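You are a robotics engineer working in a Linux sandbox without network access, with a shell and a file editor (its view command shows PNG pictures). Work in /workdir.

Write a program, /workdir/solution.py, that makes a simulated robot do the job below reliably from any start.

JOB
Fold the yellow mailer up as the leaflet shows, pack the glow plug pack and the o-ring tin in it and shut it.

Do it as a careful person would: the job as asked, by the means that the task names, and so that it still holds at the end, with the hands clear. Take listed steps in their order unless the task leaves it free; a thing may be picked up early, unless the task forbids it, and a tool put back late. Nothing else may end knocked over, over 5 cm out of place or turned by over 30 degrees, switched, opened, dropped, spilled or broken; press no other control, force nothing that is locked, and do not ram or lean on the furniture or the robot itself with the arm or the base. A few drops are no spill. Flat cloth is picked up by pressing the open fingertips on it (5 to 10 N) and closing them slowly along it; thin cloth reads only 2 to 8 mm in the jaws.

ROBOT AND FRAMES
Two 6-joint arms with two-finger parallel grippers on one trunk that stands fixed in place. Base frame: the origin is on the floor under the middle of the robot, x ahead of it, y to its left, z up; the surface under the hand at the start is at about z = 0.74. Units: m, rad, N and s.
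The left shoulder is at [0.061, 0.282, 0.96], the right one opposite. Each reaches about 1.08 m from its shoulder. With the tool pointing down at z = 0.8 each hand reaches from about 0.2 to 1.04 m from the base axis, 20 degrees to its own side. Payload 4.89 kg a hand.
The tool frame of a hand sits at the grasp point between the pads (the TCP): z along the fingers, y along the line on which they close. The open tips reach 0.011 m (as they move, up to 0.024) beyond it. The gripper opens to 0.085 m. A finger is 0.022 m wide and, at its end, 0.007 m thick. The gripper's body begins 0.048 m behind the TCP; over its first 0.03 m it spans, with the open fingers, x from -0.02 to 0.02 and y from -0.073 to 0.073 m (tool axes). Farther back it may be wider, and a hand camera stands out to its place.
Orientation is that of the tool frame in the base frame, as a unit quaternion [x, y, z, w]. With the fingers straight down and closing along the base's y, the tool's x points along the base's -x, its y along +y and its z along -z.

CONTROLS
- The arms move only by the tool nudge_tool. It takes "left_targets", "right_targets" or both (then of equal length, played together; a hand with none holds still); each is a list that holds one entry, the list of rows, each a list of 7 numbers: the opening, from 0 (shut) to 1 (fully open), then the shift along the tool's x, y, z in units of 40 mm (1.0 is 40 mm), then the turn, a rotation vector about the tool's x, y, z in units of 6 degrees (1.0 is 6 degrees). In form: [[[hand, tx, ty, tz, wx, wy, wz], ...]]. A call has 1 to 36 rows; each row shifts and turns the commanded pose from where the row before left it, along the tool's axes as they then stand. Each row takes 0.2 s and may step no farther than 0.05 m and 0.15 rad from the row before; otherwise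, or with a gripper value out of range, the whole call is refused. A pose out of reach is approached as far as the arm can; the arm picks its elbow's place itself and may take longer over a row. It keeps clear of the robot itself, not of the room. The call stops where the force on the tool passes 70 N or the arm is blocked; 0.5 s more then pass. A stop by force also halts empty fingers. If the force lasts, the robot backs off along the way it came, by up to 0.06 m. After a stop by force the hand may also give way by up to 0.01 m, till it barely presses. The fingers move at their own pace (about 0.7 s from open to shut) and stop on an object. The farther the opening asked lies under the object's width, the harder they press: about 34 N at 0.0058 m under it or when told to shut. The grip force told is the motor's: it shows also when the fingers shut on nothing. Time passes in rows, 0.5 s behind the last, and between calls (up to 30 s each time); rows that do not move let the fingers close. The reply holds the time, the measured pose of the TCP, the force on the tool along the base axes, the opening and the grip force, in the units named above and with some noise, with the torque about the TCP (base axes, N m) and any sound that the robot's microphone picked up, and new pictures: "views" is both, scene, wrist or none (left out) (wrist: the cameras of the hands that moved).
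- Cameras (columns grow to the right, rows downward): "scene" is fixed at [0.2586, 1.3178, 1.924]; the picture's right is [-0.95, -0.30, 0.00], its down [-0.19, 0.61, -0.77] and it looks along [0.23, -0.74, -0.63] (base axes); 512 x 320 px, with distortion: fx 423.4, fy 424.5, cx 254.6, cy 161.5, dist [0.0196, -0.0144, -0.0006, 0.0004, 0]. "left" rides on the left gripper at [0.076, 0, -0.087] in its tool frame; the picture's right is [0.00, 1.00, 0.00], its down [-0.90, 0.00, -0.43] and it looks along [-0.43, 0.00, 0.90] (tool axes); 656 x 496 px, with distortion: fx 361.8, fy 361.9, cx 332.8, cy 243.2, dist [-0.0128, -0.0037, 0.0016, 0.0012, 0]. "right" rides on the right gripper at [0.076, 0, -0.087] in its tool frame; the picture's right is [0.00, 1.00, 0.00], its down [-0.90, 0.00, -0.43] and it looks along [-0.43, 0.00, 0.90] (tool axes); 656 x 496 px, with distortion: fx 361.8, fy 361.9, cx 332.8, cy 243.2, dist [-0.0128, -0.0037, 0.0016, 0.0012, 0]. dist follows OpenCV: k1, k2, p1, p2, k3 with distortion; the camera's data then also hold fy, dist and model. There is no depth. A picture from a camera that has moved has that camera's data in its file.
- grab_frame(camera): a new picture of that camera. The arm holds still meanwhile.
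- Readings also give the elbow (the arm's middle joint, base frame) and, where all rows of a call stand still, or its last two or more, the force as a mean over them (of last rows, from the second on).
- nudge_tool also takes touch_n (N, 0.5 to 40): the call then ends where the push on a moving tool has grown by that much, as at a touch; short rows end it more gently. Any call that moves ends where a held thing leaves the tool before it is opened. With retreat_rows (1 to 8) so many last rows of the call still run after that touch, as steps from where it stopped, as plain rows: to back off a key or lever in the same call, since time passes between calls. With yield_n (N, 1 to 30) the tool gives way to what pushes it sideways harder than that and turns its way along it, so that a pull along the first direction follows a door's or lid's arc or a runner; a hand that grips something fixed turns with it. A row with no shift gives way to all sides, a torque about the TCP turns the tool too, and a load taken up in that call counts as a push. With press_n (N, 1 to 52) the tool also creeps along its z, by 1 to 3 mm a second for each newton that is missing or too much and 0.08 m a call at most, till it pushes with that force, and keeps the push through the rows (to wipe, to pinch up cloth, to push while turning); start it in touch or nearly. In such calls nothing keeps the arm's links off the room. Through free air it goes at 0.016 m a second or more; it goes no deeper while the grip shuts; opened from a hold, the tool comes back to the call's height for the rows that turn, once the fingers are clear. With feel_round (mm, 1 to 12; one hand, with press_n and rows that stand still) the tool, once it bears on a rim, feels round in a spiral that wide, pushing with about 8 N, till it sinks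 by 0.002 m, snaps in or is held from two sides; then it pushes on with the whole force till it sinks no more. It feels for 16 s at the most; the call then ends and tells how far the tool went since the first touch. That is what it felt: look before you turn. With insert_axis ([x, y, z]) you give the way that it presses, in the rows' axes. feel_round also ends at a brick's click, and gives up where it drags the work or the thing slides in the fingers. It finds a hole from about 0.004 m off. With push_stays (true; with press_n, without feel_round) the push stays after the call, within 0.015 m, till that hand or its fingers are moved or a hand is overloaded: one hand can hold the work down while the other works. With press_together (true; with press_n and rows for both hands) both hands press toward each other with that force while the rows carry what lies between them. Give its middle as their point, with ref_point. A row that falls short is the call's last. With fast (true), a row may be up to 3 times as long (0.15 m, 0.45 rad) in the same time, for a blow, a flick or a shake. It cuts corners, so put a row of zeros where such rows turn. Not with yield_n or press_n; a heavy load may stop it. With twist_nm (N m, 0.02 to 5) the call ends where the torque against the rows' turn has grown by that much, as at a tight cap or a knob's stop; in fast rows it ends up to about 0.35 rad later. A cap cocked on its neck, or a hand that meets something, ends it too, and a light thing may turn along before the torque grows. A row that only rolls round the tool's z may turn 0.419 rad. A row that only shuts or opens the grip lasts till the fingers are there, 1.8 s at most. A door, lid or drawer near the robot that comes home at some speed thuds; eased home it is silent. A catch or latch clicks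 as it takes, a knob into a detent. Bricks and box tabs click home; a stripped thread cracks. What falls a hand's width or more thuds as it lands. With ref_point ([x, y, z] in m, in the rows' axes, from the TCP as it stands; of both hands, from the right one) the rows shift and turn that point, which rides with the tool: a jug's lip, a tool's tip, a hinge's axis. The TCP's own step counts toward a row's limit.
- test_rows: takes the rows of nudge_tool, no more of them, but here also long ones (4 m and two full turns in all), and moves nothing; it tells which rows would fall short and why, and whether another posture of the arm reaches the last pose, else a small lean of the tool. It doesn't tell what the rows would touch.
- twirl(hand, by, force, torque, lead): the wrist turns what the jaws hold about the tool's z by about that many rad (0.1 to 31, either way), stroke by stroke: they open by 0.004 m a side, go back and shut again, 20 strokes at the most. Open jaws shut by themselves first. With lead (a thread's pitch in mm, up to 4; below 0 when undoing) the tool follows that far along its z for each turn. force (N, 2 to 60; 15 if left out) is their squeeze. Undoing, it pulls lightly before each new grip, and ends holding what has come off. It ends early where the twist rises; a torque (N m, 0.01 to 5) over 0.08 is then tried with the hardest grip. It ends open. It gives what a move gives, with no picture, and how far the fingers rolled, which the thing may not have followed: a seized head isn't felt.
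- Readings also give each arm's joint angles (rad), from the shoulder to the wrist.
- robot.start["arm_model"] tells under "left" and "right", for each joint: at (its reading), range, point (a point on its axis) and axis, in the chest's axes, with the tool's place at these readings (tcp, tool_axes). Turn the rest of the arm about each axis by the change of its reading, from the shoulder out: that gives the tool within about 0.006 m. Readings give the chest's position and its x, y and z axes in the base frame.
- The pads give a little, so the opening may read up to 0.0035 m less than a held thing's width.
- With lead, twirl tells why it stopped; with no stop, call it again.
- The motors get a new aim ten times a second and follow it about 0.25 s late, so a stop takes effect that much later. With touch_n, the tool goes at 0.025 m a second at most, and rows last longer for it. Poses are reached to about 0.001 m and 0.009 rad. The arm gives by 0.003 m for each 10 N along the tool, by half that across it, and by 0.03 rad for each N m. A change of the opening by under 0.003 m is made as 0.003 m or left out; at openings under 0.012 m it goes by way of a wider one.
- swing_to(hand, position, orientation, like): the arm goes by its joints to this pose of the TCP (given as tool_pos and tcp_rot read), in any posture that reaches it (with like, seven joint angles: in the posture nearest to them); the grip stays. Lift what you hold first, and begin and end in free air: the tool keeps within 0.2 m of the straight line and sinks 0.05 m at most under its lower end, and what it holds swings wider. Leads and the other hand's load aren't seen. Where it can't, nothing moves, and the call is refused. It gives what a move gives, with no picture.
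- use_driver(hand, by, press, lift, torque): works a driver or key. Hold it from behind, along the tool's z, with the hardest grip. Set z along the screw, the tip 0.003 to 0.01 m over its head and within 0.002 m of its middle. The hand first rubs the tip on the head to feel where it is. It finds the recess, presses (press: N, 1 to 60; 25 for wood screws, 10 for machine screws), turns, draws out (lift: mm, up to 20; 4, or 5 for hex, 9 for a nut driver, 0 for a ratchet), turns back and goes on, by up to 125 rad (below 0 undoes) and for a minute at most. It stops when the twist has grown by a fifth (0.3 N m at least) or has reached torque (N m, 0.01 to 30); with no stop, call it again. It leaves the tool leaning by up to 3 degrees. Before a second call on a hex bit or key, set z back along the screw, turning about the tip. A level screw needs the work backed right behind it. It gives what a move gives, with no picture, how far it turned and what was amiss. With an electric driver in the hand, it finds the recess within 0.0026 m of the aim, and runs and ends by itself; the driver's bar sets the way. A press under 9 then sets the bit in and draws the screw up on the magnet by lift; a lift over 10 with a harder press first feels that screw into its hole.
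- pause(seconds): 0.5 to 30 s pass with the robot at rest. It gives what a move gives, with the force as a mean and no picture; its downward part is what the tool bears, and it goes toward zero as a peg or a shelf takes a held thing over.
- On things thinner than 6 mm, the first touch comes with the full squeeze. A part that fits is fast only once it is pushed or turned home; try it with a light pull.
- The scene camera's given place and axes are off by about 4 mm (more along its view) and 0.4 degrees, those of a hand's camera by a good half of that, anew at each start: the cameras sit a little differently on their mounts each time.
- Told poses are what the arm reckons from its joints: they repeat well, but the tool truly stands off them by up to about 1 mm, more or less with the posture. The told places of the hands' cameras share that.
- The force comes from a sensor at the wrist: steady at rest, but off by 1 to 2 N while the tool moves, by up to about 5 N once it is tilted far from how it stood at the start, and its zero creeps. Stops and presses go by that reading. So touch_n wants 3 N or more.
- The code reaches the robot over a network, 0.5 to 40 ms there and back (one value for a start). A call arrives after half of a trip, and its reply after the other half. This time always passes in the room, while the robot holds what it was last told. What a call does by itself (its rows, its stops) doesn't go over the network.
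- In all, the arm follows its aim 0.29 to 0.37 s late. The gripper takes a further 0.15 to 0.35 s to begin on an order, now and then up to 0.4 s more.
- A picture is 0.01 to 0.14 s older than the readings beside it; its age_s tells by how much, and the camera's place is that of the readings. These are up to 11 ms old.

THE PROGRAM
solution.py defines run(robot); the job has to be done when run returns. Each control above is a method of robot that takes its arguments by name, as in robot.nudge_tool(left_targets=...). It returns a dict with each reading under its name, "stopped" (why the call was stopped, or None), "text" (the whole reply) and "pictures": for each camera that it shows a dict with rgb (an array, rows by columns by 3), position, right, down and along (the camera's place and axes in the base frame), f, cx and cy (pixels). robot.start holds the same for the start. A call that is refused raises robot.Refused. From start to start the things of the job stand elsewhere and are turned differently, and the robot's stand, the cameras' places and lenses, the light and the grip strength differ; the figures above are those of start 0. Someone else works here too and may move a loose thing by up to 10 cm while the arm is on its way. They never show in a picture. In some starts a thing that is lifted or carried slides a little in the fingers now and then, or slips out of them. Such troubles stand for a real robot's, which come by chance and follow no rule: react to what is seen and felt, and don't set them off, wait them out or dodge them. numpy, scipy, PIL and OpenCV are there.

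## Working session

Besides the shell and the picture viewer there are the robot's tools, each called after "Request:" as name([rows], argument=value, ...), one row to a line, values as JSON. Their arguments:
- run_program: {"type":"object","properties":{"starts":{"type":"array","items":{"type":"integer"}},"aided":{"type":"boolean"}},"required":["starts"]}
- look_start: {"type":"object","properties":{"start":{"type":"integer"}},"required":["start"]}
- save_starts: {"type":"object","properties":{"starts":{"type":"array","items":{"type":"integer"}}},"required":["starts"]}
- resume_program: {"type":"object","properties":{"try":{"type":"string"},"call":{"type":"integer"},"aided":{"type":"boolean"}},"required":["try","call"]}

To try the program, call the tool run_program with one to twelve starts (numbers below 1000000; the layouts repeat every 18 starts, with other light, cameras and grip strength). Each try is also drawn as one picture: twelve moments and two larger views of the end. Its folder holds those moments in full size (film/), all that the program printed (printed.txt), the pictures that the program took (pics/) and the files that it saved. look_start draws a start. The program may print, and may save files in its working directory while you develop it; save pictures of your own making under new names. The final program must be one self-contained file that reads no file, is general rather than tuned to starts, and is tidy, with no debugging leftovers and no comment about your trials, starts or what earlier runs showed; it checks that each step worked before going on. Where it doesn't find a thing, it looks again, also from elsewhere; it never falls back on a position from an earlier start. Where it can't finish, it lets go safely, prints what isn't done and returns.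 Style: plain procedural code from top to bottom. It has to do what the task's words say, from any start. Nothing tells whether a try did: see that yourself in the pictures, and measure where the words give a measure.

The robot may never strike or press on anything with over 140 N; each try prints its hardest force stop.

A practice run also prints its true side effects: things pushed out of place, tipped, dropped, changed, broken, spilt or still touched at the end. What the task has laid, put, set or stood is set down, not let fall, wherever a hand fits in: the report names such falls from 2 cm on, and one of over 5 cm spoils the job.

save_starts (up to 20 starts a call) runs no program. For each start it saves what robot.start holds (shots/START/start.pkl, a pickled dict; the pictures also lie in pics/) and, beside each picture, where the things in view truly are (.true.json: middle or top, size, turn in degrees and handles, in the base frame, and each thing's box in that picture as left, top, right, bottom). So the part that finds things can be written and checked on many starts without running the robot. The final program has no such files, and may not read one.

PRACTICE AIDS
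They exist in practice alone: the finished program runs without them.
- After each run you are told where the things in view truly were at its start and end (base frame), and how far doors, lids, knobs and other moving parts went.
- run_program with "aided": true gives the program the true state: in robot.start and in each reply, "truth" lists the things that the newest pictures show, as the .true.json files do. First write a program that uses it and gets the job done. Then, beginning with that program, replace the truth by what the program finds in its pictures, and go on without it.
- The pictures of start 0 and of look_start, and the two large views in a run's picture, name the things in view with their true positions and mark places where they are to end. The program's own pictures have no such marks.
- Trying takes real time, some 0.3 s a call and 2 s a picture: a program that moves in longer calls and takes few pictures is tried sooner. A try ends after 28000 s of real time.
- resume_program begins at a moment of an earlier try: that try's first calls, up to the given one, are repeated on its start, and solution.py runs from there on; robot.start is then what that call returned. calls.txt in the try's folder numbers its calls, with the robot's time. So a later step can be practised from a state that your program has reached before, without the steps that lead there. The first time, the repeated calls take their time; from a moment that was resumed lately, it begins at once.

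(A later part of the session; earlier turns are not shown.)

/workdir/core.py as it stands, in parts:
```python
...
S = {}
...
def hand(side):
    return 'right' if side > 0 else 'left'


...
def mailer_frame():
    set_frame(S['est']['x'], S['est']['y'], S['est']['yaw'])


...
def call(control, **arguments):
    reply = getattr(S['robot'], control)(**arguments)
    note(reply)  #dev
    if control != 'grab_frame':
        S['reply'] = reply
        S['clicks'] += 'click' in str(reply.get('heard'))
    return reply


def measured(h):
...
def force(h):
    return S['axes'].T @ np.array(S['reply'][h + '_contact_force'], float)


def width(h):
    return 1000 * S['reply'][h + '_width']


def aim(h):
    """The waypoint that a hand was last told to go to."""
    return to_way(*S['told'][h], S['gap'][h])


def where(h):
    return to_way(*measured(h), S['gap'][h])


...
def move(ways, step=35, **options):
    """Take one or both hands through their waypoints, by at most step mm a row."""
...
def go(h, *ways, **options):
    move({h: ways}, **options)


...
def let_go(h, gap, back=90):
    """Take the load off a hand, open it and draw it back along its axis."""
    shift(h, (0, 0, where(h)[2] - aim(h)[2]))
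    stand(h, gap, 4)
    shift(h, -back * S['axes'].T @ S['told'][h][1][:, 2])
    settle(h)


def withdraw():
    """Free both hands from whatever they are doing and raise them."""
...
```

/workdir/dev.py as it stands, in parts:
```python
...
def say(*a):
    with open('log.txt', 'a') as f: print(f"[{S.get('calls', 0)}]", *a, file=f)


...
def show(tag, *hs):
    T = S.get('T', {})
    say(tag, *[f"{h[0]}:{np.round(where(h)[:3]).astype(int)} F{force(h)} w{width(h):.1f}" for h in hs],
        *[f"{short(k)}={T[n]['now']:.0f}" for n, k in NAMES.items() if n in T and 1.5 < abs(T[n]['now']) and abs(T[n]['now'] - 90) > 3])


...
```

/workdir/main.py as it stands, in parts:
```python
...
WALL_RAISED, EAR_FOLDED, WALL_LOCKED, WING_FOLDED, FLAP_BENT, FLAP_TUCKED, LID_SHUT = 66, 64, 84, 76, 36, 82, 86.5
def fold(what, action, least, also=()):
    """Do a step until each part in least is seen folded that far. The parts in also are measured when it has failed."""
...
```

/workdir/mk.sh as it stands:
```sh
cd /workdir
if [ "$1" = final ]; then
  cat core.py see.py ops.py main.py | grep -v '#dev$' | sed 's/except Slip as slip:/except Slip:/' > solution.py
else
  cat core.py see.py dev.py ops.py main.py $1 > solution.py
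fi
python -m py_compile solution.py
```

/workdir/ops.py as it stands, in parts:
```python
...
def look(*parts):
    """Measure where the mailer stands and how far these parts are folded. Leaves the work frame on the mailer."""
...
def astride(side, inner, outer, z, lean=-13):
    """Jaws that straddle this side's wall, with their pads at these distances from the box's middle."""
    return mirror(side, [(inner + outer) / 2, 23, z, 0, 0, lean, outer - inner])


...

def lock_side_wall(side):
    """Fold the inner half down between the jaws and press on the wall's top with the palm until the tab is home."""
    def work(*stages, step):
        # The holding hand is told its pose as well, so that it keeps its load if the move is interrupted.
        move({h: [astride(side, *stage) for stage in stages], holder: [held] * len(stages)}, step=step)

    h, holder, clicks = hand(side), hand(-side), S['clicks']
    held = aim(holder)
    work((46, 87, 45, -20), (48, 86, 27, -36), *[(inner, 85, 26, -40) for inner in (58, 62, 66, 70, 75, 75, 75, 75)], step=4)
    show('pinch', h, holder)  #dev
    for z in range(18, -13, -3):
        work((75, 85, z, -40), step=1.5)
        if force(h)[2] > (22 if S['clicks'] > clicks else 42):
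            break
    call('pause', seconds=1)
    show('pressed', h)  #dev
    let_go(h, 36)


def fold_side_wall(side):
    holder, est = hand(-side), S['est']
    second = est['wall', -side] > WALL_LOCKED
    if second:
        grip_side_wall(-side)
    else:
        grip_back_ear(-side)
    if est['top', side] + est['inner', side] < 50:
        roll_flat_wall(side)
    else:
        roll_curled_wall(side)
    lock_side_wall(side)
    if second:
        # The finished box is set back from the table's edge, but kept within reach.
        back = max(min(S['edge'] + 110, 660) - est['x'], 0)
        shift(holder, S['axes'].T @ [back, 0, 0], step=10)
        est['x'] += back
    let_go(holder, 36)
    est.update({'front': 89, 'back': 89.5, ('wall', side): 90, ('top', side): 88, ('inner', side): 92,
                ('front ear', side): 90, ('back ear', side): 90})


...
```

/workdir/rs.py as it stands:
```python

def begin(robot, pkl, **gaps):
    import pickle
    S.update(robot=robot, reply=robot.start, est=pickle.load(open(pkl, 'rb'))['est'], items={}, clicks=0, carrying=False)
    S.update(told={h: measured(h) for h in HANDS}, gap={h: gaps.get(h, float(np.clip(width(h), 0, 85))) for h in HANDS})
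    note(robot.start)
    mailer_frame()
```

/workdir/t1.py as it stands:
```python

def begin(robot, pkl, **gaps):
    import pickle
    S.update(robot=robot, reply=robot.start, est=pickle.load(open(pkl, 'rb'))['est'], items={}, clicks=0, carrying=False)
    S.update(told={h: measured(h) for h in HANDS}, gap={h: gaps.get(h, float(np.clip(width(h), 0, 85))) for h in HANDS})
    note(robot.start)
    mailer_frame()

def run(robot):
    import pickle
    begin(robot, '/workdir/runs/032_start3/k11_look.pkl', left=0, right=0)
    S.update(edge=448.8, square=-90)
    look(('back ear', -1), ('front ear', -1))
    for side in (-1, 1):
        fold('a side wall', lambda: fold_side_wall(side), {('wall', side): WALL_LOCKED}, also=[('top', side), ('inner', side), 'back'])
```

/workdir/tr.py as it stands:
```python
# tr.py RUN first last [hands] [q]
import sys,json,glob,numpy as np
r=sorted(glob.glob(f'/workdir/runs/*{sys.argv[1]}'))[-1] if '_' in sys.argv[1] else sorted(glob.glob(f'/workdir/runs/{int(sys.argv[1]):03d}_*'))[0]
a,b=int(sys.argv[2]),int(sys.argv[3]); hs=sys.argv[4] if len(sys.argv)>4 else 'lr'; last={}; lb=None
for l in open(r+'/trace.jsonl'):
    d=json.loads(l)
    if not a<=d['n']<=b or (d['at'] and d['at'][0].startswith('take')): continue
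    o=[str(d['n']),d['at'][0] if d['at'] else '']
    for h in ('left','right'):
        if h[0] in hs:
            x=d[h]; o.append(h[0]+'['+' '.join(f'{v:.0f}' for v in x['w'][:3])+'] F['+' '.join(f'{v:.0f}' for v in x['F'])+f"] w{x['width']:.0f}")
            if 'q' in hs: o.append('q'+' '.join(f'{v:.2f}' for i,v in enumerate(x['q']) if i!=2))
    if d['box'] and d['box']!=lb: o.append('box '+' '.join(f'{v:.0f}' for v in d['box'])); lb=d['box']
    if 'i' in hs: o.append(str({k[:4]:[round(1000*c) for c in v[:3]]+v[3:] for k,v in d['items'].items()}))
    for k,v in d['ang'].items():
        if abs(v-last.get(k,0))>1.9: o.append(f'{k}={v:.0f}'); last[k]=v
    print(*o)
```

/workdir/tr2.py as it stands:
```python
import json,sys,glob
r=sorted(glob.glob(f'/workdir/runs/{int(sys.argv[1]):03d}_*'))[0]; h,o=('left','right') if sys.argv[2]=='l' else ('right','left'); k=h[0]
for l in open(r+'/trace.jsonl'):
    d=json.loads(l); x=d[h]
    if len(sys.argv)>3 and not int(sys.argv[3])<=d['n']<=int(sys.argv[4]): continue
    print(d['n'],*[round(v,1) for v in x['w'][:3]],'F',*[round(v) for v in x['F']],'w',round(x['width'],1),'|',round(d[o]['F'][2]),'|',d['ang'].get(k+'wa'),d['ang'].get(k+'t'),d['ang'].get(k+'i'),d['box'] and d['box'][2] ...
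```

```bash
cd /workdir && cat runs/037_start3/log.txt; python tr2.py 37 l 1 40; echo; python tr2.py 37 r 36 80; ls runs/037_start3 runs/037_start3/film
```

```text
[4] look 0.88 512 -1 -89 lbe=82/79 lfe=84/86 [ 0.5  0.3  0.  -1.7]
[18] pinch l:[-80  23  26] F[-2.7  0.4  1.5] w10.1 r:[81 30 18] F[ 4.  -1.1  9.7] w3.2 lt=69 li=111 rfe=86
[24] heard click
[25] pressed l:[-80  22  13] F[-5.1  2.5 26.7] w10.4 front=83 lt=86 li=94 rfe=86
[34] look 0.82 518 2 -92 lwa=92/90 [ 2.3 -0.2 -0.4 -1.7]
[47] pinch r:[80 23 28] F[-2.8 -4.1  6. ] w12.1 l:[-80  24  22] F[-0.9  0.3  4.5] w9.5 lt=87 li=94 rt=70 ri=106
[56] pressed r:[80 22 14] F[ 0.3 -4.3 41.8] w12.4 lt=87 li=94 rt=71 ri=106
[66] look 0.77 561 3 -93 rwa=90/90 [ 2.1  1.3 -1.3 -1.7]
2 -189.6 -70.5 249.2 F -1 -1 -1 w 0.0 | 4 | None 0.2 0.0 -89.0
5 -190.7 -73.2 249.4 F -2 -2 -1 w 0.0 | 1 | None None None -89.0
6 -190.5 -73.2 249.4 F -1 -1 -1 w 0.0 | 1 | None None None -89.0
7 -190.6 -73.1 249.4 F -1 -1 -1 w 0.0 | 0 | None None None -90.0
8 -190.6 -73.1 249.4 F -1 -1 -1 w 0.0 | 1 | None None None -90.0
9 -190.6 -73.2 249.4 F -1 -2 -1 w 0.0 | 2 | None None None -91.0
10 -190.5 -73.4 249.5 F -1 -1 -1 w 0.0 | 12 | None None None -92.0
11 -240.3 14.8 10.5 F 0 -2 0 w 0.0 | 12 | 0.1 0.2 0.0 -92.0
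12 -240.1 14.6 10.7 F 0 -2 1 w 0.0 | 10 | 0.1 0.2 0.0 -92.0
13 -195.2 14.4 10.2 F -2 -2 0 w 0.0 | 11 | 1.4 0.4 0.3 -92.0
14 -195.4 14.4 10.1 F -2 -2 0 w 0.0 | 12 | 11.5 6.2 5.5 -92.0
15 -95.4 20.8 99.3 F -1 -1 0 w 0.0 | 11 | 85.8 7.2 5.9 -93.0
16 -75.4 24.0 72.1 F -2 0 2 w 55.6 | 10 | 90.3 64.8 12.1 -93.0
17 -74.0 23.0 50.0 F -1 0 2 w 55.6 | 10 | 90.4 71.2 43.3 -93.0
18 -80.2 20.0 29.9 F -3 0 2 w 10.1 | 10 | 90.1 69.1 110.9 -91.0
19 -80.1 23.3 20.7 F -3 2 6 w 10.1 | 10 | 90.2 69.6 110.4 -91.0
20 -80.4 23.4 17.4 F -4 2 7 w 10.4 | 10 | 90.1 70.0 110.1 -91.0
21 -80.5 23.1 15.6 F -4 2 10 w 10.4 | 10 | 90.0 71.9 108.2 -91.0
22 -80.4 23.0 14.9 F -4 2 16 w 10.4 | 10 | 90.0 74.8 105.4 -91.0
23 -80.3 22.9 14.2 F -5 2 21 w 10.4 | 9 | 90.0 78.5 101.9 -91.0
24 -80.3 22.7 13.3 F -5 3 27 w 10.4 | 9 | 89.9 82.4 98.0 -91.0
25 -80.4 22.5 12.8 F -5 2 27 w 10.4 | 9 | 89.8 86.2 94.3 -91.0
26 -80.5 22.0 12.8 F -3 3 4 w 10.4 | 10 | 89.7 88.1 92.4 -91.0
27 -80.6 20.4 14.2 F -3 2 0 w 36.7 | 9 | 89.5 86.9 92.3 -91.0
28 -80.7 -36.6 81.9 F -3 2 -1 w 36.7 | 8 | 89.5 86.9 92.3 -91.0
29 -80.6 -36.0 82.0 F -3 2 -1 w 36.7 | 1 | 89.5 86.9 92.3 -92.0
30 -80.6 -36.0 82.0 F -3 3 -1 w 36.7 | 1 | 89.5 86.9 92.3 -92.0
31 -80.5 -36.1 82.0 F -3 2 -1 w 36.7 | 0 | 89.5 86.9 92.3 -92.0
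32 -190.1 -70.6 251.4 F -1 -1 0 w 0.0 | 3 | 89.5 86.9 92.3 -92.0
35 -79.6 23.4 79.1 F -1 0 0 w 36.0 | 4 | 89.5 86.9 92.3 -93.0
36 -79.8 23.3 22.9 F -1 1 1 w 36.0 | 4 | 89.5 86.9 92.3 -93.0
37 -79.8 23.2 23.6 F -1 0 0 w 9.5 | 4 | 89.6 86.9 93.6 -92.0
38 -79.8 23.4 22.7 F -1 0 0 w 9.5 | 4 | 89.6 86.9 93.6 -92.0
39 -79.7 23.6 22.7 F -2 -2 7 w 9.5 | 4 | 89.7 86.9 93.6 -92.0
40 -79.6 23.5 22.7 F -2 -2 7 w 9.5 | 4 | 89.7 86.9 93.6 -92.0

36 196.9 -63.5 250.8 F -2 -1 4 w 0.0 | 1 | None None None -93.0
37 196.9 -63.5 250.8 F -2 -1 4 w 0.0 | 0 | None None None -92.0
38 196.9 -63.5 250.8 F -2 -1 4 w 0.0 | 0 | None None None -92.0
39 196.9 -63.6 250.9 F -2 0 4 w 0.0 | 7 | None None None -92.0
40 239.8 15.5 11.2 F -2 1 4 w 0.0 | 7 | 0.4 0.0 -0.0 -92.0
41 239.7 15.4 11.2 F -2 1 4 w 0.0 | 6 | 0.4 0.0 -0.0 -92.0
42 195.9 14.7 11.4 F 2 0 4 w 0.0 | 8 | 0.9 0.0 -0.0 -92.0
43 195.2 14.7 11.2 F -1 1 4 w 0.0 | 6 | 10.6 5.6 4.9 -92.0
44 95.4 20.4 99.8 F 0 -1 1 w 0.0 | 5 | 84.0 6.8 6.0 -92.0
45 75.1 23.8 73.5 F -1 -2 3 w 54.7 | 5 | 90.3 61.2 12.1 -92.0
46 73.5 22.8 50.9 F -1 -1 3 w 54.7 | 4 | 90.4 99.0 10.9 -92.0
47 80.0 20.3 31.1 F -3 -4 6 w 12.1 | 4 | 89.6 70.5 105.5 -92.0
48 79.9 23.1 22.3 F -2 -4 12 w 12.4 | 4 | 89.6 70.5 105.5 -92.0
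49 79.6 22.7 19.4 F -2 -5 13 w 12.8 | 6 | 89.6 70.5 105.5 -92.0
50 79.6 22.8 17.4 F -5 -4 12 w 12.8 | 5 | 89.6 70.5 105.8 -92.0
51 79.7 22.5 15.3 F -1 -5 18 w 12.4 | 4 | 89.7 70.5 106.1 -92.0
52 79.6 22.2 14.7 F -1 -5 24 w 12.4 | 4 | 89.7 70.6 106.1 -92.0
53 79.6 22.2 14.4 F -1 -5 29 w 12.4 | 4 | 89.7 70.6 106.1 -92.0
54 79.6 22.0 14.0 F 0 -5 37 w 12.4 | 3 | 89.7 70.6 106.1 -92.0
55 79.6 21.9 13.7 F 0 -5 42 w 12.4 | 5 | 89.7 70.6 106.1 -92.0
56 79.6 21.9 13.7 F 0 -4 42 w 12.4 | 3 | 89.7 70.6 106.1 -92.0
57 80.0 21.3 14.1 F -5 -3 4 w 12.4 | 4 | 89.7 70.5 106.2 -92.0
58 80.1 20.6 16.5 F -3 -3 6 w 36.0 | 2 | 89.6 70.5 106.1 -92.0
59 80.2 -37.0 84.5 F -3 -5 2 w 36.0 | 3 | 89.6 70.2 106.2 -92.0
60 79.8 -37.0 84.5 F -2 -5 2 w 36.0 | 5 | None 70.1 106.2 -92.0
61 79.7 -36.9 84.4 F -2 -5 2 w 36.0 | -1 | None 70.1 106.1 -92.0
62 79.8 -36.9 84.4 F -2 -4 2 w 36.0 | -1 | None 70.1 106.1 -92.0
63 79.7 -37.0 84.4 F -2 -5 2 w 36.0 | -1 | None 70.1 106.1 -92.0
64 190.6 -69.7 250.6 F -2 -1 3 w 0.0 | -1 | 89.6 70.1 106.1 -92.0
runs/037_start3:
calls.txt
film
film.png
k01_look.pkl
k02_look.pkl
k03_look.pkl
log.txt
pics
printed.txt
solution.py
trace.jsonl

runs/037_start3/film:
00_295s.png
01_312s.png
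02_312s.png
03_328s.png
04_347s.png
05_347s.png
06_366s.png
07_366s.png
08_386s.png
09_406s.png
10_406s.png
11_408s.png
```

```bash
cd /workdir && python - <<'E'
import json,glob
for r in sorted(glob.glob('runs/032_*'))+glob.glob('runs/031_*')+glob.glob('runs/030_*'):
    print(r)
    for l in open(r+'/trace.jsonl'):
        d=json.loads(l)
        if d['at'] and any(a.startswith(('draw_down','press_home','roll_side')) for a in d['at'][:1]):
            a=d['ang']
            if a.get('lt',0)>60 and a.get('rwa',0)>60 and d['at'][0].split(':')[0] in('draw_down','roll_side_wall'):
                x=d['right']
                print(' ',d['n'],d['at'][0],[round(v) for v in x['w'][:3]],[round(v) for v in x['F']],round(x['width'],1),a['rwa'],a['rt'],a['ri'])
E
```

```text
runs/032_start0Traceback (most recent call last):
  File "<stdin>", line 4, in <module>
FileNotFoundError: [Errno 2] No such file or directory: 'runs/032_start0/trace.jsonl'
```

```bash
cd /workdir && for r in runs/032_* runs/031_* runs/030_*; do echo $r; cat $r/log.txt $r/printed.txt 2>/dev/null | grep -A3 -E "pinch" | cut -c1-150 | head -16; done; sed -n '/^def roll_side_wall/,/^def draw_down/p' runs/032_start0/solution.py;  grep -n -A3 "^def astride" runs/032_start0/solution.py
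```

```text
runs/032_start0
[166] pinch l:[-81   4  18] F[-0.4 -1.  -0.1] w9.6 lt=71 li=109 rfe=85
[167] heard click
[173] pressed l:[-79   3  59] F[-1.3 -2.6  7.8] w0.0 lt=81 li=98 rfe=85 rbe=82
[176] pressed l:[-79   3  58] F[-1.1 -2.7  9.3] w0.0 lt=86 li=94 rfe=85 rbe=81
--
[196] pinch r:[81  3 18] F[-0.6 -0.9  1.2] w9.2 lt=86 li=94 rt=72 ri=108
[197] heard click
[203] pressed r:[79  3 63] F[ 0.2 -4.1 19.1] w0.0 lt=86 li=94 rt=94 ri=85
[206] pressed r:[79  3 63] F[ 0.3 -4.4 21. ] w0.0 lt=86 li=94 rt=94 ri=85
runs/032_start1
[215] pinch l:[-80   3  18] F[0.9 2.4 1.6] w10.1 lt=72 li=108 rfe=85
[216] heard click
[222] pressed l:[-78   3  59] F[2.9 0.3 6.9] w0.0 lt=82 li=98 rfe=85 rbe=83
[225] pressed l:[-79   3  58] F[1.4 1.1 9.3] w0.0 lt=84 li=95 rfe=85 rbe=82
--
[245] pinch r:[80  4 19] F[-3.2 -1.1  1. ] w9.7 lt=84 li=96 rt=72 ri=108
[246] heard click
[252] pressed r:[79  3 64] F[-0.2 -5.1 19.7] w0.0 lt=84 li=96 rt=94 ri=85
[255] pressed r:[79  3 63] F[ 2.2 -6.6 22.2] w0.0 lt=84 li=96 rt=94 ri=85
runs/032_start3
[163] pinch l:[-80   3  18] F[2.  1.9 0. ] w9.5 lt=69 li=111 rfe=86
[170] pressed l:[-78   4  65] F[ 0.6 -2.8 24.2] w0.0 lbe=86 lwa=51 lt=42 li=76 rfe=86
[173] pinch l:[-80   5  22] F[-1.5  4.3  8.9] w50.4 lbe=86 lwa=49 lt=54 li=66 rfe=86
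[174] stopped: stopped in row 6 (left hand): the held thing left the tool; the commanded pose is now the 
[175] stopped: stopped in row 1 (left hand): the held thing left the tool; the commanded pose is now the 
[178] stopped: stopped in row 2 (left hand): the held thing left the tool; the commanded pose is now the 
--
[185] pinch l:[-81   3  18] F[-0.8  0.7 -0.4] w8.8 lfe=86 lbe=86 lwa=7 lt=45 li=77 rfe=86
[192] pressed l:[-80   4  47] F[-1.3  0.3 -0.3] w0.0 lfe=85 lbe=79 lwa=14 lt=33 li=62 rfe=86
[195] pressed l:[-79   5  54] F[-1.   0.4 -0.5] w0.0 lfe=85 lbe=79 lwa=14 lt=33 li=62 rfe=86
[202] look 0.69 516 1 -91 lwa=14/14 [ 1.4 -0.4 -0.8 -1.7]
--
[219] pinch l:[-81   4  18] F[-0.8  0.3  0.3] w7.2 front=79 back=81 lbe=85 lwa=4 lt=60 li=112 rfe=85
[226] pressed l:[-80   3  56] F[-1.2  0.3 -0.3] w0.0 back=81 lfe=86 lbe=82 lwa=8 lt=52 li=124 rfe=85 rbe=87
[229] pinch l:[-81   4  18] F[-0.1  0.6 -1. ] w8.5 front=78 back=81 lbe=83 lwa=9 lt=53 li=124 rfe=85 rbe=87
[236] pressed l:[-80   3  52] F[-0.6  0.5 -0.4] w0.0 back=81 lfe=86 lbe=83 lwa=8 lt=52 li=125 rfe=85
runs/032_start5
[195] pinch l:[-80   4  18] F[ 6.8  2.6 -0.5] w9.6 lt=71 li=110 rfe=83
[202] heard click
[202] pressed l:[-79   4  65] F[ 0.3 -4.8 21.3] w0.0 lt=85 li=95 rfe=83
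[205] pressed l:[-79   4  64] F[-0.1 -4.  21.5] w0.0 rfe=83
--
[225] pinch r:[81  3 20] F[-3.5  1.3  2. ] w9.6 rt=72 ri=108
[226] heard click
[232] pressed r:[79  3 63] F[-0.1 -4.8 17.2] w0.0 rt=95 ri=85
[235] pressed r:[79  3 63] F[ 1.6 -3.6 19.7] w0.0 rt=95 ri=85
runs/032_start6
[163] pinch l:[-81   4  18] F[ 1.4  0.8 -0.2] w9.2 lt=70 li=111
[170] heard click
[170] pressed l:[-78   3  64] F[ 2.2 -1.  18.9] w0.0 lt=93 li=86
[173] pressed l:[-79   3  64] F[-2.9 -3.2 22.8] w0.0 lt=94 li=85
--
[193] pinch r:[81  3 19] F[-1.8 -1.7  5.4] w9.2 lt=95 li=86 rt=71 ri=109
[194] heard click
[200] pressed r:[79  3 63] F[ 0.8 -3.4 18.2] w0.0 lt=95 li=86 rt=95 ri=84
[203] pressed r:[79  3 64] F[ 1.  -4.2 20.3] w0.0 lt=95 li=86 rt=95 ri=84
runs/032_start9
[174] pinch l:[-79   4  18] F[ 6.9  3.2 -0.3] w10.5 lt=72 li=109 rfe=86
[175] heard click
[181] pressed l:[-79   3  64] F[ 0.7 -2.3 20.6] w0.0 rfe=86
[184] pressed l:[-79   3  64] F[-0.1 -2.1 20.9] w0.0 rfe=86
--
[204] pinch r:[80  3 19] F[-3.8  0.4  3.3] w9.2 rt=71 ri=109
[211] heard click
[211] pressed r:[79  3 64] F[ 0.5 -3.8 20.8] w0.0
[214] pressed r:[80  3 64] F[ 0.7 -6.7 24.9] w0.0 rt=94 ri=86
runs/031_start2
runs/030_start15
[195] pinch l:[-80   4  18] F[6.5 2.6 0.7] w10.1 lt=76 li=104 rfe=87
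[196] heard click
[201] pressed l:[-79   4  64] F[ 0.6 -1.9 14. ] w0.0 rfe=87
[208] look 0.85 513 4 -83 lwa=92/90 [ 0.8  0.1 -0.4 -2.2]
--
[222] pinch r:[81  3 18] F[-0.4  0.4  1.8] w9.6 rt=74 ri=106
[223] heard click
[228] pressed r:[79  4 64] F[ 0.7 -0.4 12.2] w0.0
[236] look 0.77 559 5 -84 rwa=88/90 [ 0.8  0.4  0.4 -2.2]
runs/030_start2
[185] pinch l:[-79   3  19] F[6.  2.3 0.2] w9.7 lt=70 li=110 rfe=85
[191] pressed l:[-80   3  65] F[-1.  -2.  13.5] w0.0 lt=77 li=102 rfe=85
[194] pinch l:[-80   4  18] F[ 5.4  1.1 -0.3] w9.4 lt=75 li=105 rfe=85
[200] heard click
[200] pressed l:[-79   3  65] F[ 0.5 -3.3 19.5] w0.0 lt=81 li=98 rfe=85
[207] look 0.86 564 -2 -87 lwa=92/90 [ 1.5  0.  -0.4 -0.6]
--
[220] pinch r:[81  3 18] F[-3.1 -0.2  1.3] w9.7 lt=81 li=99 rt=75 ri=105
[221] heard click
[226] pressed r:[79  3 64] F[ 0.1 -4.9 12.5] w0.0 lt=81 li=99
[234] look 0.80 608 -2 -87 rwa=88/90 [ 1.1  0.6 -0.5 -0.6]
def roll_side_wall(side):
    """Raise a side wall and roll its inner half over the ears, down between the open jaws."""
    def rising(angle):
        normal = np.array([-sind(angle), 0, cosd(angle)])
        point = np.array([83.3 + radius * cosd(angle), -8, 1.4 + radius * sind(angle)])
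        return mirror(side, touching(point - 1.4 * normal, normal, 0, np.interp(angle, [20, 90], [45, 15]), np.interp(angle, [20, 60], [0, -13])))

    def rolling(angle):
        normal = np.array([-cosd(angle), 0, -sind(angle)])
        point = np.array([83.3 - 6.9 * sind(angle / 2) - 38 * sind(angle), -8, 60.4 + 6.9 * cosd(angle / 2) + 38 * cosd(angle)])
        return mirror(side, touching(point - 1.4 * normal, normal, 0, np.interp(angle, [0, 60], [15, 0]), -13, np.interp(angle, [20, 70], [0, 55])))

    h, est = hand(side), S['est']
    # A wall that has been rolled before stays curled and does not reach as far.
    radius = np.interp(est['top', side] + est['inner', side], [40, 110], [105, 75])
    go(h, mirror(side, [240, 0, 100, 0, 45, 0, 0]), mirror(side, [240, 0, 11, 0, 45, 0, 0]))
    rock(side, 8)
    go(h, mirror(side, [195, 0, 11, 0, 45, 0, 0]), step=10)
    rock(side, -8)
    go(h, *[rising(angle) for angle in range(15, 91, 5)], step=12)
    go(h, *[rolling(angle) for angle in range(10, 81, 10)], step=5)
    show('over', h)  #dev
    go(h, *[astride(side, *stage) for stage in ((46, 101, 66), (46, 101, 50), (46, 87, 45), (48, 86, 20), (58, 85.5, 18))], step=4)


def draw_down(side):
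1064:def astride(side, inner, outer, z):
1065-    """Jaws that straddle this side's wall, with their pads at these distances from the box's middle."""
1066-    return mirror(side, [(inner + outer) / 2, 3, z, 0, 0, -13, outer - inner])
1067-
```

```bash
cd /workdir && sed -n '186,203p' runs/037_start3/calls.txt | cut -c1-260; cat runs/037_start3/printed.txt | tail -5
```

```text
186 369.0 s nudge_tool
187 370.7 s nudge_tool
188 375.1 s nudge_tool
189 378.5 s nudge_tool
190 380.6 s nudge_tool
191 385.6 s nudge_tool
192 387.5 s nudge_tool
193 388.5 s nudge_tool
194 389.6 s nudge_tool
195 390.6 s nudge_tool
196 391.7 s nudge_tool
197 392.7 s nudge_tool
198 393.7 s nudge_tool
199 394.8 s nudge_tool
200 396.3 s pause
201 397.1 s nudge_tool
202 399.1 s nudge_tool
203 400.4 s nudge_tool
```

```bash
cd /workdir && cat rs.py > t1.py && cat >> t1.py <<'E'

def run(robot):
    begin(robot, '/workdir/runs/037_start3/k02_look.pkl', left=0, right=10)
    S['est'].update(x=516, y=2, yaw=-92); mailer_frame()
    side, h, holder = 1, 'right', 'left'
    def rep(tag):
        T = S['T']
        say(tag, np.round(where(h)[:3], 1), force(h), round(width(h), 1), S['reply'][h + '_gripper_force'], [T[n]['now'] for n in ('right outer wall', 'right wall top', 'right inner wall', 'front wall', 'back wall', 'right front ear', 'right back ear') if n in T])
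    rep('start')
    call('pause', seconds=1); rep('pause')
    w = aim(h)
    for gap in (7, 7, 4):
        go(h, *[[*w[:6], gap]] * 5); rep(f'gap {gap}')
    go(h, *[[*w[:6], 14]] * 5); rep(f'gap 14')
    go(h, *[[*w[:6], 8]] * 5); rep(f'gap 8')
E
sh mk.sh t1.py
```

```text
(no output)
```

Request:
resume_program(try="037_start3", call=191, aided=true)

```text
start 3: the program ran to its end; ended at 397 s after 6 calls; force stops 0; side effects: spares mailer right side is still touched; spares mailer right inner is still touched; spares mailer left side is still touched; spares mailer left inner is still touched; picture: runs/038_start3/film.png
truly, at the start (base frame, m): yellow mailer middle [0.633, -0.12, 0.741], turned -104.0 degrees; glow plug pack middle [0.718, 0.223, 0.748], turned 102.0 degrees; yellow mailer inside top [0.637, -0.121, 0.743], turned -104.0 degrees; o-ring tin middle [0.532, -0.498, 0.748], turned -88.0 degrees; yellow mailer left front ear middle [0.581, -0.001, 0.741], turned to -0.0 degrees (shut 90.0, open 0.0); yellow mailer right inner wall middle [0.589, -0.292, 0.741], turned to -0.0 degrees (shut 90.0, open 0.0); yellow mailer left inner wall middle [0.677, 0.053, 0.741], turned to -0.0 degrees (shut 90.0, open 0.0); yellow mailer right wall top middle [0.597, -0.261, 0.741], turned to -0.0 degrees (shut 90.0, open 0.0); yellow mailer left wall top middle [0.669, 0.022, 0.741], turned to -0.0 degrees (shut 90.0, open 0.0); yellow mailer right front ear middle [0.531, -0.199, 0.741], turned to -0.0 degrees (shut 90.0, open 0.0); yellow mailer right outer wall middle [0.605, -0.229, 0.741], turned to -0.0 degrees (shut 90.0, open 0.0); yellow mailer left outer wall middle [0.661, -0.01, 0.741], turned to -0.0 degrees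 (shut 90.0, open 0.0); yellow mailer right back ear middle [0.685, -0.239, 0.741], turned to 0.0 degrees (shut 90.0, open 0.0); yellow mailer front wall middle [0.555, -0.1, 0.741], turned to 0.0 degrees (shut 90.0, open 0.0); yellow mailer left back ear middle [0.736, -0.04, 0.741], turned to 0.0 degrees (shut 90.0, open 0.0); yellow mailer right lid wing middle [0.766, -0.25, 0.741], turned to 0.0 degrees (shut 90.0, open 0.0)
truly, at the end (base frame, m): yellow mailer middle [0.52, 0.002, 0.742], turned -92.0 degrees; glow plug pack middle [0.714, 0.381, 0.748], turned 102.0 degrees; o-ring tin middle [0.532, -0.498, 0.748], turned -88.0 degrees; yellow mailer right inner wall middle [0.517, -0.075, 0.774], turned to 103.4 degrees (shut 90.0, open 0.0); yellow mailer right outer wall middle [0.517, -0.082, 0.771], turned to 89.8 degrees (shut 90.0, open 0.0); yellow mailer right wall top middle [0.517, -0.078, 0.802], turned to 76.8 degrees (shut 90.0, open 0.0); yellow mailer left back ear middle [0.552, 0.081, 0.77], turned to 89.5 degrees (shut 90.0, open 0.0); yellow mailer left inner wall middle [0.523, 0.079, 0.772], turned to 93.5 degrees (shut 90.0, open 0.0); yellow mailer left outer wall middle [0.523, 0.085, 0.771], turned to 89.9 degrees (shut 90.0, open 0.0); yellow mailer left wall top middle [0.523, 0.082, 0.801], turned to 87.0 degrees (shut 90.0, open 0.0); yellow mailer right back ear middle [0.546, -0.079, 0.77], turned to 89.5 degrees (shut 90.0, open 0.0); yellow mailer right front ear middle [0.487, -0.077, 0.77], turned to 89.5 degrees (shut 90.0, open 0.0); yellow mailer left front ear middle [0.493, 0.083, 0.77], turned to 89.5 degrees (shut 90.0, open 0.0); yellow mailer left lid wing middle [0.576, 0.093, 0.851], turned to 0.0 degrees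 (shut 90.0, open 0.0); yellow mailer right lid wing middle [0.57, -0.093, 0.851], turned to 0.0 degrees (shut 90.0, open 0.0); yellow mailer back wall middle [0.572, 0.0, 0.771], turned to 89.2 degrees (shut 90.0, open 0.0)
truly, parts that move: yellow mailer left front ear turns from 90 (shut) to 0 (open) degrees: -0 at the start, -0 to 90 on the way, 89.5 at the end; yellow mailer right inner wall turns from 90 (shut) to 0 (open) degrees: -0 at the start, -0 to 108.7 on the way, 103.4 at the end; yellow mailer left inner wall turns from 90 (shut) to 0 (open) degrees: -0 at the start, -0 to 110.9 on the way, 93.5 at the end; yellow mailer right wall top turns from 90 (shut) to 0 (open) degrees: -0 at the start, -0 to 99 on the way, 76.8 at the end; yellow mailer left wall top turns from 90 (shut) to 0 (open) degrees: -0 at the start, -0 to 88.1 on the way, 87 at the end; yellow mailer right front ear turns from 90 (shut) to 0 (open) degrees: -0 at the start, -0 to 89.8 on the way, 89.5 at the end; yellow mailer right outer wall turns from 90 (shut) to 0 (open) degrees: -0 at the start, -0 to 90.4 on the way, 89.8 at the end; yellow mailer left outer wall turns from 90 (shut) to 0 (open) degrees: -0 at the start, -0 to 90.4 on the way, 89.9 at the end
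```

```bash
cd /workdir && cat $(ls -d runs/* | tail -1)/log.txt
```

```text
[1] start [80.  24.8 27.6] [-2.9 -4.1  6. ] 12.1 5.7 [89.6, 70.5, 105.5, 89.4, 89.5]
[2] pause [79.9 24.7 27.6] [-3.1 -3.7  6. ] 12.1 6.5 [89.6, 70.5, 105.5, 89.4, 89.5]
[3] gap 7 [80.9 24.7 27.8] [ 0.2 -5.3  5.5] 9.5 9.3 [90.0, 71.4, 108.7, 89.5, 89.5]
[4] gap 7 [80.9 24.8 27.8] [ 0.2 -5.   4.9] 9.5 9.3 [90.0, 71.6, 108.5, 89.5, 89.5]
[5] gap 4 [80.7 24.5 27.8] [ 0.5 -5.   4.2] 9.5 17.1 [90.1, 71.9, 108.2, 89.6, 89.6]
[6] gap 14 [80.1 24.8 26.3] [-2.5 -5.3  1.7] 14.4 0.1 [89.7, 75.4, 103.7, 89.5, 89.5]
[7] gap 8 [80.8 25.5 26.3] [-0.2 -5.5  1.7] 9.5 6.1 [89.8, 76.8, 103.4, 89.5, 89.5]
```

```bash
cd /workdir && python - <<'E'
s=open('ops.py').read()
a=s.index('def lock_side_wall'); b=s.index('def fold_side_wall')
s=s[:a]+'''def lock_side_wall(side):
    """Fold the inner half down between the jaws and press on the wall's top with the palm until the tab clicks home."""
    def work(*stages, step):
        # The holding hand is told its pose as well, so that it keeps its load if the move is interrupted.
        move({h: [astride(side, *stage) for stage in stages], holder: [held] * len(stages)}, step=step)

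    h, holder, clicks = hand(side), hand(-side), S['clicks']
    held = aim(holder)
    work((46, 87, 45, -20), (48, 86, 27, -36), (58, 85, 26, -40), (62, 85, 26, -40), step=4)
    for inner in (77, 79, 78):
        work(*[(stage, 85, 26, -40) for stage in (66, 70, inner, inner, inner, inner)], step=4)
        show('pinch', h, holder)  #dev
        for z in range(18, -13, -3):
            work((inner, 85, z, -40), step=1.5)
            if force(h)[2] > (25 if S['clicks'] > clicks else 42):
                break
        call('pause', seconds=1)
        show('pressed', h)  #dev
        if S['clicks'] > clicks:
            break
        work((inner, 85, where(h)[2], -40), *[(66, 85, where(h)[2], -40)] * 3, step=4)
    let_go(h, 36)


'''+s[b:]
open('ops.py','w').write(s)
s=open('core.py').read()
s=s.replace('''    if control != 'grab_frame':
        S['reply'] = reply
        S['clicks'] += 'click' in str(reply.get('heard'))
''','''    S['clicks'] += 'click' in str(reply.get('heard'))
    if control != 'grab_frame':
        S['reply'] = reply
''')
open('core.py','w').write(s)
E
cat rs.py > t1.py && cat >> t1.py <<'E'

def run(robot):
    begin(robot, '/workdir/runs/032_start3/k11_look.pkl', left=0, right=0)
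    S.update(edge=448.8, square=-90)
    look(('back ear', -1), ('front ear', -1))
    for side in (-1, 1):
        fold('a side wall', lambda: fold_side_wall(side), {('wall', side): WALL_LOCKED}, also=[('top', side), ('inner', side), 'back'])
E
sh mk.sh t1.py
```

```text
(no output)
```

Request:
resume_program(try="032_start3", call=145, aided=true)

```text
start 3: the program ran to its end; ended at 408 s after 65 calls; force stops 0; side effects: none; picture: runs/039_start3/film.png
truly, at the start (base frame, m): yellow mailer middle [0.633, -0.12, 0.741], turned -104.0 degrees; glow plug pack middle [0.718, 0.223, 0.748], turned 102.0 degrees; yellow mailer inside top [0.637, -0.121, 0.743], turned -104.0 degrees; o-ring tin middle [0.532, -0.498, 0.748], turned -88.0 degrees; yellow mailer left front ear middle [0.581, -0.001, 0.741], turned to -0.0 degrees (shut 90.0, open 0.0); yellow mailer right inner wall middle [0.589, -0.292, 0.741], turned to -0.0 degrees (shut 90.0, open 0.0); yellow mailer left inner wall middle [0.677, 0.053, 0.741], turned to -0.0 degrees (shut 90.0, open 0.0); yellow mailer right wall top middle [0.597, -0.261, 0.741], turned to -0.0 degrees (shut 90.0, open 0.0); yellow mailer left wall top middle [0.669, 0.022, 0.741], turned to -0.0 degrees (shut 90.0, open 0.0); yellow mailer right front ear middle [0.531, -0.199, 0.741], turned to -0.0 degrees (shut 90.0, open 0.0); yellow mailer right outer wall middle [0.605, -0.229, 0.741], turned to -0.0 degrees (shut 90.0, open 0.0); yellow mailer left outer wall middle [0.661, -0.01, 0.741], turned to -0.0 degrees (shut 90.0, open 0.0); yellow mailer right back ear middle [0.685, -0.239, 0.741], turned to 0.0 degrees (shut 90.0, open 0.0); yellow mailer front wall middle [0.555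, -0.1, 0.741], turned to 0.0 degrees (shut 90.0, open 0.0); yellow mailer left back ear middle [0.736, -0.04, 0.741], turned to 0.0 degrees (shut 90.0, open 0.0); yellow mailer right lid wing middle [0.766, -0.25, 0.741], turned to 0.0 degrees (shut 90.0, open 0.0)
truly, at the end (base frame, m): yellow mailer middle [0.56, 0.002, 0.741], turned -92.0 degrees; glow plug pack middle [0.714, 0.381, 0.748], turned 102.0 degrees; yellow mailer inside top [0.564, 0.002, 0.743], turned -92.0 degrees; o-ring tin middle [0.532, -0.498, 0.748], turned -88.0 degrees; yellow mailer left lid wing middle [0.616, 0.094, 0.851], turned to 0.0 degrees (shut 90.0, open 0.0); yellow mailer right lid wing middle [0.609, -0.093, 0.851], turned to 0.0 degrees (shut 90.0, open 0.0); yellow mailer left wall top middle [0.563, 0.083, 0.801], turned to 88.8 degrees (shut 90.0, open 0.0); yellow mailer right wall top middle [0.557, -0.078, 0.8], turned to 93.2 degrees (shut 90.0, open 0.0); yellow mailer tuck flap middle [0.613, 0.0, 0.926], turned to 1.1 degrees (shut 90.0, open 0.0); yellow mailer left outer wall middle [0.563, 0.086, 0.771], turned to 89.5 degrees (shut 90.0, open 0.0); yellow mailer right outer wall middle [0.557, -0.081, 0.771], turned to 89.5 degrees (shut 90.0, open 0.0); yellow mailer left inner wall middle [0.563, 0.079, 0.772], turned to 90.5 degrees (shut 90.0, open 0.0); yellow mailer right inner wall middle [0.557, -0.074, 0.771], turned to 86.1 degrees (shut 90.0, open 0.0); yellow mailer lid middle [0.613, 0.0, 0.85], turned to -0.1 degrees (shut 90.0, open 0.0); yellow mailer front wall middle [0.508, 0.004, 0.771], turned to 89.2 degrees (shut 90.0, open 0.0); yellow mailer back wall middle [0.611, 0.0, 0.771], turned to 89.3 degrees (shut 90.0, open 0.0)
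truly, parts that move: yellow mailer left front ear turns from 90 (shut) to 0 (open) degrees: -0 at the start, -0 to 90.1 on the way, 89.4 at the end; yellow mailer right inner wall turns from 90 (shut) to 0 (open) degrees: -0 at the start, -0 to 104.8 on the way, 86.1 at the end; yellow mailer left inner wall turns from 90 (shut) to 0 (open) degrees: -0 at the start, -0 to 110.9 on the way, 90.5 at the end; yellow mailer right wall top turns from 90 (shut) to 0 (open) degrees: -0 at the start, -0 to 99.2 on the way, 93.2 at the end; yellow mailer left wall top turns from 90 (shut) to 0 (open) degrees: -0 at the start, -0 to 91.3 on the way, 88.8 at the end; yellow mailer right front ear turns from 90 (shut) to 0 (open) degrees: -0 at the start, -0 to 89.9 on the way, 89.4 at the end; yellow mailer right outer wall turns from 90 (shut) to 0 (open) degrees: -0 at the start, -0 to 90.4 on the way, 89.5 at the end; yellow mailer left outer wall turns from 90 (shut) to 0 (open) degrees: -0 at the start, -0 to 90.4 on the way, 89.5 at the end
```

```bash
cd /workdir && cat $(ls -d runs/* | tail -1)/log.txt; python tr2.py 39 l 17 30; python tr2.py 39 r 45 62
```

```text
[4] look 0.88 512 -1 -89 lbe=82/79 lfe=84/86 [ 0.5  0.3  0.  -1.7]
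[19] pinch l:[-81  23  26] F[-2.2  2.6  1.5] w10.1 r:[81 30 18] F[ 2.6 -1.7 10.5] w3.2 lt=69 li=111 rfe=86
[25] heard click
[26] pressed l:[-81  22  13] F[-5.7  3.  25.5] w10.4 rfe=86
[35] look 0.83 518 2 -92 lwa=90/90 [ 2.   0.3 -1.2 -1.7]
[49] pinch r:[82 22 27] F[-2.  -5.   5.4] w9.5 l:[-79  24  22] F[ 0.8 -0.4  5. ] w9.5 rt=75 ri=105
[50] heard click
[56] pressed r:[82 22 12] F[-1.8 -4.7 26.6] w9.5 rt=94 ri=86
[66] look 0.73 562 2 -93 rwa=90/90 [ 1.5 -0.1 -0.6 -1.7]
17 -73.7 23.3 50.3 F 0 -1 2 w 54.7 | 11 | 90.4 70.9 43.8 -92.0
18 -74.9 20.5 29.8 F -5 2 3 w 22.9 | 11 | 90.4 75.6 86.9 -91.0
19 -80.9 22.8 26.3 F -2 3 2 w 10.1 | 10 | 90.0 69.2 110.9 -91.0
20 -80.8 23.2 19.6 F -4 2 6 w 10.1 | 11 | 90.0 69.9 110.1 -91.0
21 -81.0 23.2 16.4 F -4 2 6 w 10.1 | 10 | 90.0 70.3 109.7 -91.0
22 -80.9 23.2 15.5 F -4 2 11 w 10.1 | 10 | 90.0 72.4 107.8 -91.0
23 -80.8 23.2 14.7 F -5 2 16 w 10.1 | 10 | 90.0 75.5 104.8 -91.0
24 -81.0 22.8 13.8 F -5 2 21 w 10.1 | 10 | 90.0 79.5 100.9 -91.0
25 -80.9 22.6 13.0 F -6 3 27 w 10.1 | 9 | 89.8 84.0 96.4 -91.0
26 -80.9 22.3 12.5 F -6 3 26 w 10.4 | 10 | 89.7 87.4 93.0 -91.0
27 -81.2 22.1 12.4 F -1 3 4 w 10.4 | 10 | 89.6 91.3 89.2 -91.0
28 -81.1 21.0 14.3 F -3 3 1 w 35.6 | 10 | 89.5 90.1 89.2 -91.0
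29 -81.3 -36.6 82.0 F -2 3 -2 w 35.6 | 10 | 89.5 90.1 89.2 -91.0
30 -81.3 -36.1 81.8 F -2 3 -1 w 35.6 | 2 | 89.5 90.1 89.2 -91.0
45 94.8 19.7 99.2 F 0 -1 1 w 0.0 | 6 | 84.4 6.6 5.8 -92.0
46 75.4 23.7 72.4 F -1 -2 2 w 55.6 | 5 | 90.3 62.8 12.2 -92.0
47 73.3 22.8 50.3 F -1 -1 3 w 55.3 | 5 | 90.4 99.2 11.4 -92.0
48 73.4 19.9 29.7 F -5 -4 5 w 23.9 | 5 | 89.9 98.7 60.6 -92.0
49 81.9 21.8 26.9 F -2 -5 5 w 9.5 | 5 | 89.8 75.4 104.8 -92.0
50 81.8 22.3 20.3 F 0 -5 10 w 9.5 | 4 | 89.7 80.5 99.9 -92.0
51 81.8 22.2 17.8 F -3 -5 11 w 9.5 | 5 | 89.7 80.5 99.9 -92.0
52 81.6 22.1 14.8 F -2 -5 11 w 9.5 | 5 | 89.7 80.5 99.8 -92.0
53 81.6 21.8 14.0 F -2 -5 15 w 9.5 | 6 | 89.6 84.2 96.2 -92.0
54 81.7 22.1 13.0 F -2 -5 21 w 9.5 | 4 | 89.6 89.6 90.8 -92.0
55 81.6 21.7 12.3 F -1 -4 27 w 9.5 | 4 | 89.6 93.6 86.8 -92.0
56 81.6 21.6 12.1 F -2 -5 27 w 9.5 | 3 | 89.6 94.3 86.1 -92.0
57 81.6 21.4 12.2 F -4 -4 6 w 9.5 | 4 | 89.6 94.4 86.1 -92.0
58 81.6 20.0 13.6 F -2 -5 2 w 36.0 | 5 | 89.5 93.2 86.1 -92.0
59 81.3 -36.9 81.6 F -3 -4 2 w 36.0 | 5 | 89.5 93.2 86.1 -92.0
60 81.3 -37.1 81.7 F -3 -5 1 w 36.0 | 6 | None 93.2 86.1 -92.0
61 81.3 -37.0 81.6 F -2 -5 1 w 36.0 | -1 | None 93.2 86.1 -92.0
62 81.3 -37.0 81.6 F -3 -5 1 w 36.0 | -1 | None 93.2 86.1 -92.0
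```

```bash
cd /workdir && python tr.py 34 17 30 | cut -c1-200; ls runs/034_start3; cat rs.py > t1.py && cat >> t1.py <<'E'

def run(robot):
    begin(robot, '/workdir/runs/032_start3/k11_look.pkl')
    S.update(edge=448.8, square=-90)
    S['est'].update({('back ear', -1): 83, ('front ear', -1): 83, 'front': 89, 'back': 89.5, ('wall', -1): 90, ('top', -1): 88, ('inner', -1): 92, ('front ear', -1): 90, ('back ear', -1): 90})
    withdraw()
    side = -1
    look(('wall', side))
    look(('wall', side), ('top', side), ('inner', side), 'back')
    for side in (-1,):
        fold('a side wall', lambda: fold_side_wall(side), {('wall', side): WALL_LOCKED}, also=[('top', side), ('inner', side), 'back'])
E
sh mk.sh t1.py
```

```text
17 roll_side_wall:1138 l[-75 4 72] F[-1 0 2] w56 r[79 29 18] F[-0 -2 11] w3 box 513 0 -89 0 back=90 lfe=90 lbe=90 lwa=90 lt=64 li=12 rfe=86 rbe=90
18 roll_side_wall:1140 l[-72 3 21] F[-1 -0 0] w26 r[80 28 18] F[-2 -2 1] w3 box 514 0 -89 0 front=81 lt=71 li=90
19 roll_side_wall:1140 l[-72 3 17] F[-2 0 -0] w26 r[80 29 18] F[-0 -3 1] w3 box 514 -1 -89 0
20 draw_down:1146 l[-81 3 19] F[1 0 -0] w9 r[80 29 18] F[-2 -2 1] w3 box 514 0 -89 0 lt=69 li=111
21 draw_down:1148 l[-81 4 12] F[-2 -1 7] w9 r[80 29 18] F[-2 -3 1] w3 box 513 0 -89 0
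22 shift:210 l[-81 3 12] F[0 1 0] w9 r[80 29 18] F[-3 -3 1] w3 box 513 0 -88 0
23 stand:216 l[-81 3 13] F[-1 -0 0] w36 r[80 29 18] F[-1 -3 1] w3 box 514 0 -89 0 lt=64 li=102
24 shift:210 l[-81 -11 72] F[0 1 -1] w36 r[80 29 18] F[-1 -2 1] w3 box 516 1 -90 0 lfe=86 lbe=87 lwa=65 lt=41 li=67
25 draw_down:1150 l[-80 3 76] F[-0 0 -1] w0 r[80 29 18] F[-1 -2 1] w3 box 517 2 -91 0 lbe=85 lwa=41 li=71 rbe=88
28 press_home:1156 l[-80 4 67] F[-1 0 2] w0 r[80 29 18] F[-2 -3 1] w3 lwa=38 lt=45 li=77
29 press_home:1157 l[-78 4 66] F[-0 -2 26] w0 r[80 29 18] F[-2 -2 0] w3 lfe=91
30 press_home:1159 l[-80 4 80] F[-1 0 -2] w0 r[80 29 18] F[-1 -2 1] w3 lfe=86 lwa=42 lt=41 li=67
calls.txt
film
film.png
k01_look.pkl
log.txt
pics
printed.txt
solution.py
trace.jsonl
```

Request:
resume_program(try="034_start3", call=170, aided=true)

```text
start 3: the program ran to its end; ended at 428 s after 55 calls; force stops 0; side effects: none; picture: runs/040_start3/film.png
truly, at the start (base frame, m): yellow mailer middle [0.633, -0.12, 0.741], turned -104.0 degrees; glow plug pack middle [0.718, 0.223, 0.748], turned 102.0 degrees; yellow mailer inside top [0.637, -0.121, 0.743], turned -104.0 degrees; o-ring tin middle [0.532, -0.498, 0.748], turned -88.0 degrees; yellow mailer left front ear middle [0.581, -0.001, 0.741], turned to -0.0 degrees (shut 90.0, open 0.0); yellow mailer right inner wall middle [0.589, -0.292, 0.741], turned to -0.0 degrees (shut 90.0, open 0.0); yellow mailer left inner wall middle [0.677, 0.053, 0.741], turned to -0.0 degrees (shut 90.0, open 0.0); yellow mailer right wall top middle [0.597, -0.261, 0.741], turned to -0.0 degrees (shut 90.0, open 0.0); yellow mailer left wall top middle [0.669, 0.022, 0.741], turned to -0.0 degrees (shut 90.0, open 0.0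); yellow mailer right front ear middle [0.531, -0.199, 0.741], turned to -0.0 degrees (shut 90.0, open 0.0); yellow mailer right outer wall middle [0.605, -0.229, 0.741], turned to -0.0 degrees (shut 90.0, open 0.0); yellow mailer left outer wall middle [0.661, -0.01, 0.741], turned to -0.0 degrees (shut 90.0, open 0.0); yellow mailer right back ear middle [0.685, -0.239, 0.741], turned to 0.0 degrees (shut 90.0, open 0.0); yellow mailer front wall middle [0.555, -0.1, 0.741], turned to 0.0 degrees (shut 90.0, open 0.0); yellow mailer left back ear middle [0.736, -0.04, 0.741], turned to 0.0 degrees (shut 90.0, open 0.0); yellow mailer right lid wing middle [0.766, -0.25, 0.741], turned to 0.0 degrees (shut 90.0, open 0.0)
truly, at the end (base frame, m): yellow mailer middle [0.52, 0.002, 0.741], turned -93.0 degrees; glow plug pack middle [0.714, 0.381, 0.748], turned 102.0 degrees; yellow mailer inside top [0.524, 0.002, 0.743], turned -93.0 degrees; o-ring tin middle [0.532, -0.498, 0.748], turned -88.0 degrees; yellow mailer right lid wing middle [0.571, -0.094, 0.851], turned to 0.0 degrees (shut 90.0, open 0.0); yellow mailer left lid wing middle [0.579, 0.093, 0.851], turned to 0.0 degrees (shut 90.0, open 0.0); yellow mailer left wall top middle [0.523, 0.082, 0.801], turned to 84.0 degrees (shut 90.0, open 0.0); yellow mailer tuck flap middle [0.577, 0.0, 0.926], turned to 1.1 degrees (shut 90.0, open 0.0); yellow mailer left front ear middle [0.493, 0.084, 0.77], turned to 89.4 degrees (shut 90.0, open 0.0); yellow mailer right front ear middle [0.486, -0.078, 0.77], turned to 85.4 degrees (shut 90.0, open 0.0); yellow mailer left outer wall middle [0.524, 0.086, 0.771], turned to 89.5 degrees (shut 90.0, open 0.0); yellow mailer right inner wall middle [0.511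, -0.175, 0.743], turned to -0.0 degrees (shut 90.0, open 0.0); yellow mailer left inner wall middle [0.523, 0.079, 0.773], turned to 95.2 degrees (shut 90.0, open 0.0); yellow mailer right wall top middle [0.513, -0.143, 0.742], turned to 0.0 degrees (shut 90.0, open 0.0); yellow mailer right back ear middle [0.546, -0.082, 0.77], turned to 81.2 degrees (shut 90.0, open 0.0); yellow mailer left back ear middle [0.553, 0.081, 0.77], turned to 89.4 degrees (shut 90.0, open 0.0)
truly, parts that move: yellow mailer left front ear turns from 90 (shut) to 0 (open) degrees: -0 at the start, -0 to 90.9 on the way, 89.4 at the end; yellow mailer right inner wall turns from 90 (shut) to 0 (open) degrees: -0 at the start, -0 to -0 on the way, -0 at the end; yellow mailer left inner wall turns from 90 (shut) to 0 (open) degrees: -0 at the start, -0 to 117.8 on the way, 95.2 at the end; yellow mailer right wall top turns from 90 (shut) to 0 (open) degrees: -0 at the start, -0 to -0 on the way, 0 at the end; yellow mailer left wall top turns from 90 (shut) to 0 (open) degrees: -0 at the start, -0 to 85.3 on the way, 84 at the end; yellow mailer right front ear turns from 90 (shut) to 0 (open) degrees: -0 at the start, -0 to 85.5 on the way, 85.4 at the end; yellow mailer right outer wall turns from 90 (shut) to 0 (open) degrees: -0 at the start, -0 to 1.2 on the way, 0.6 at the end; yellow mailer left outer wall turns from 90 (shut) to 0 (open) degrees: -0 at the start, -0 to 90.5 on the way, 89.5 at the end
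```

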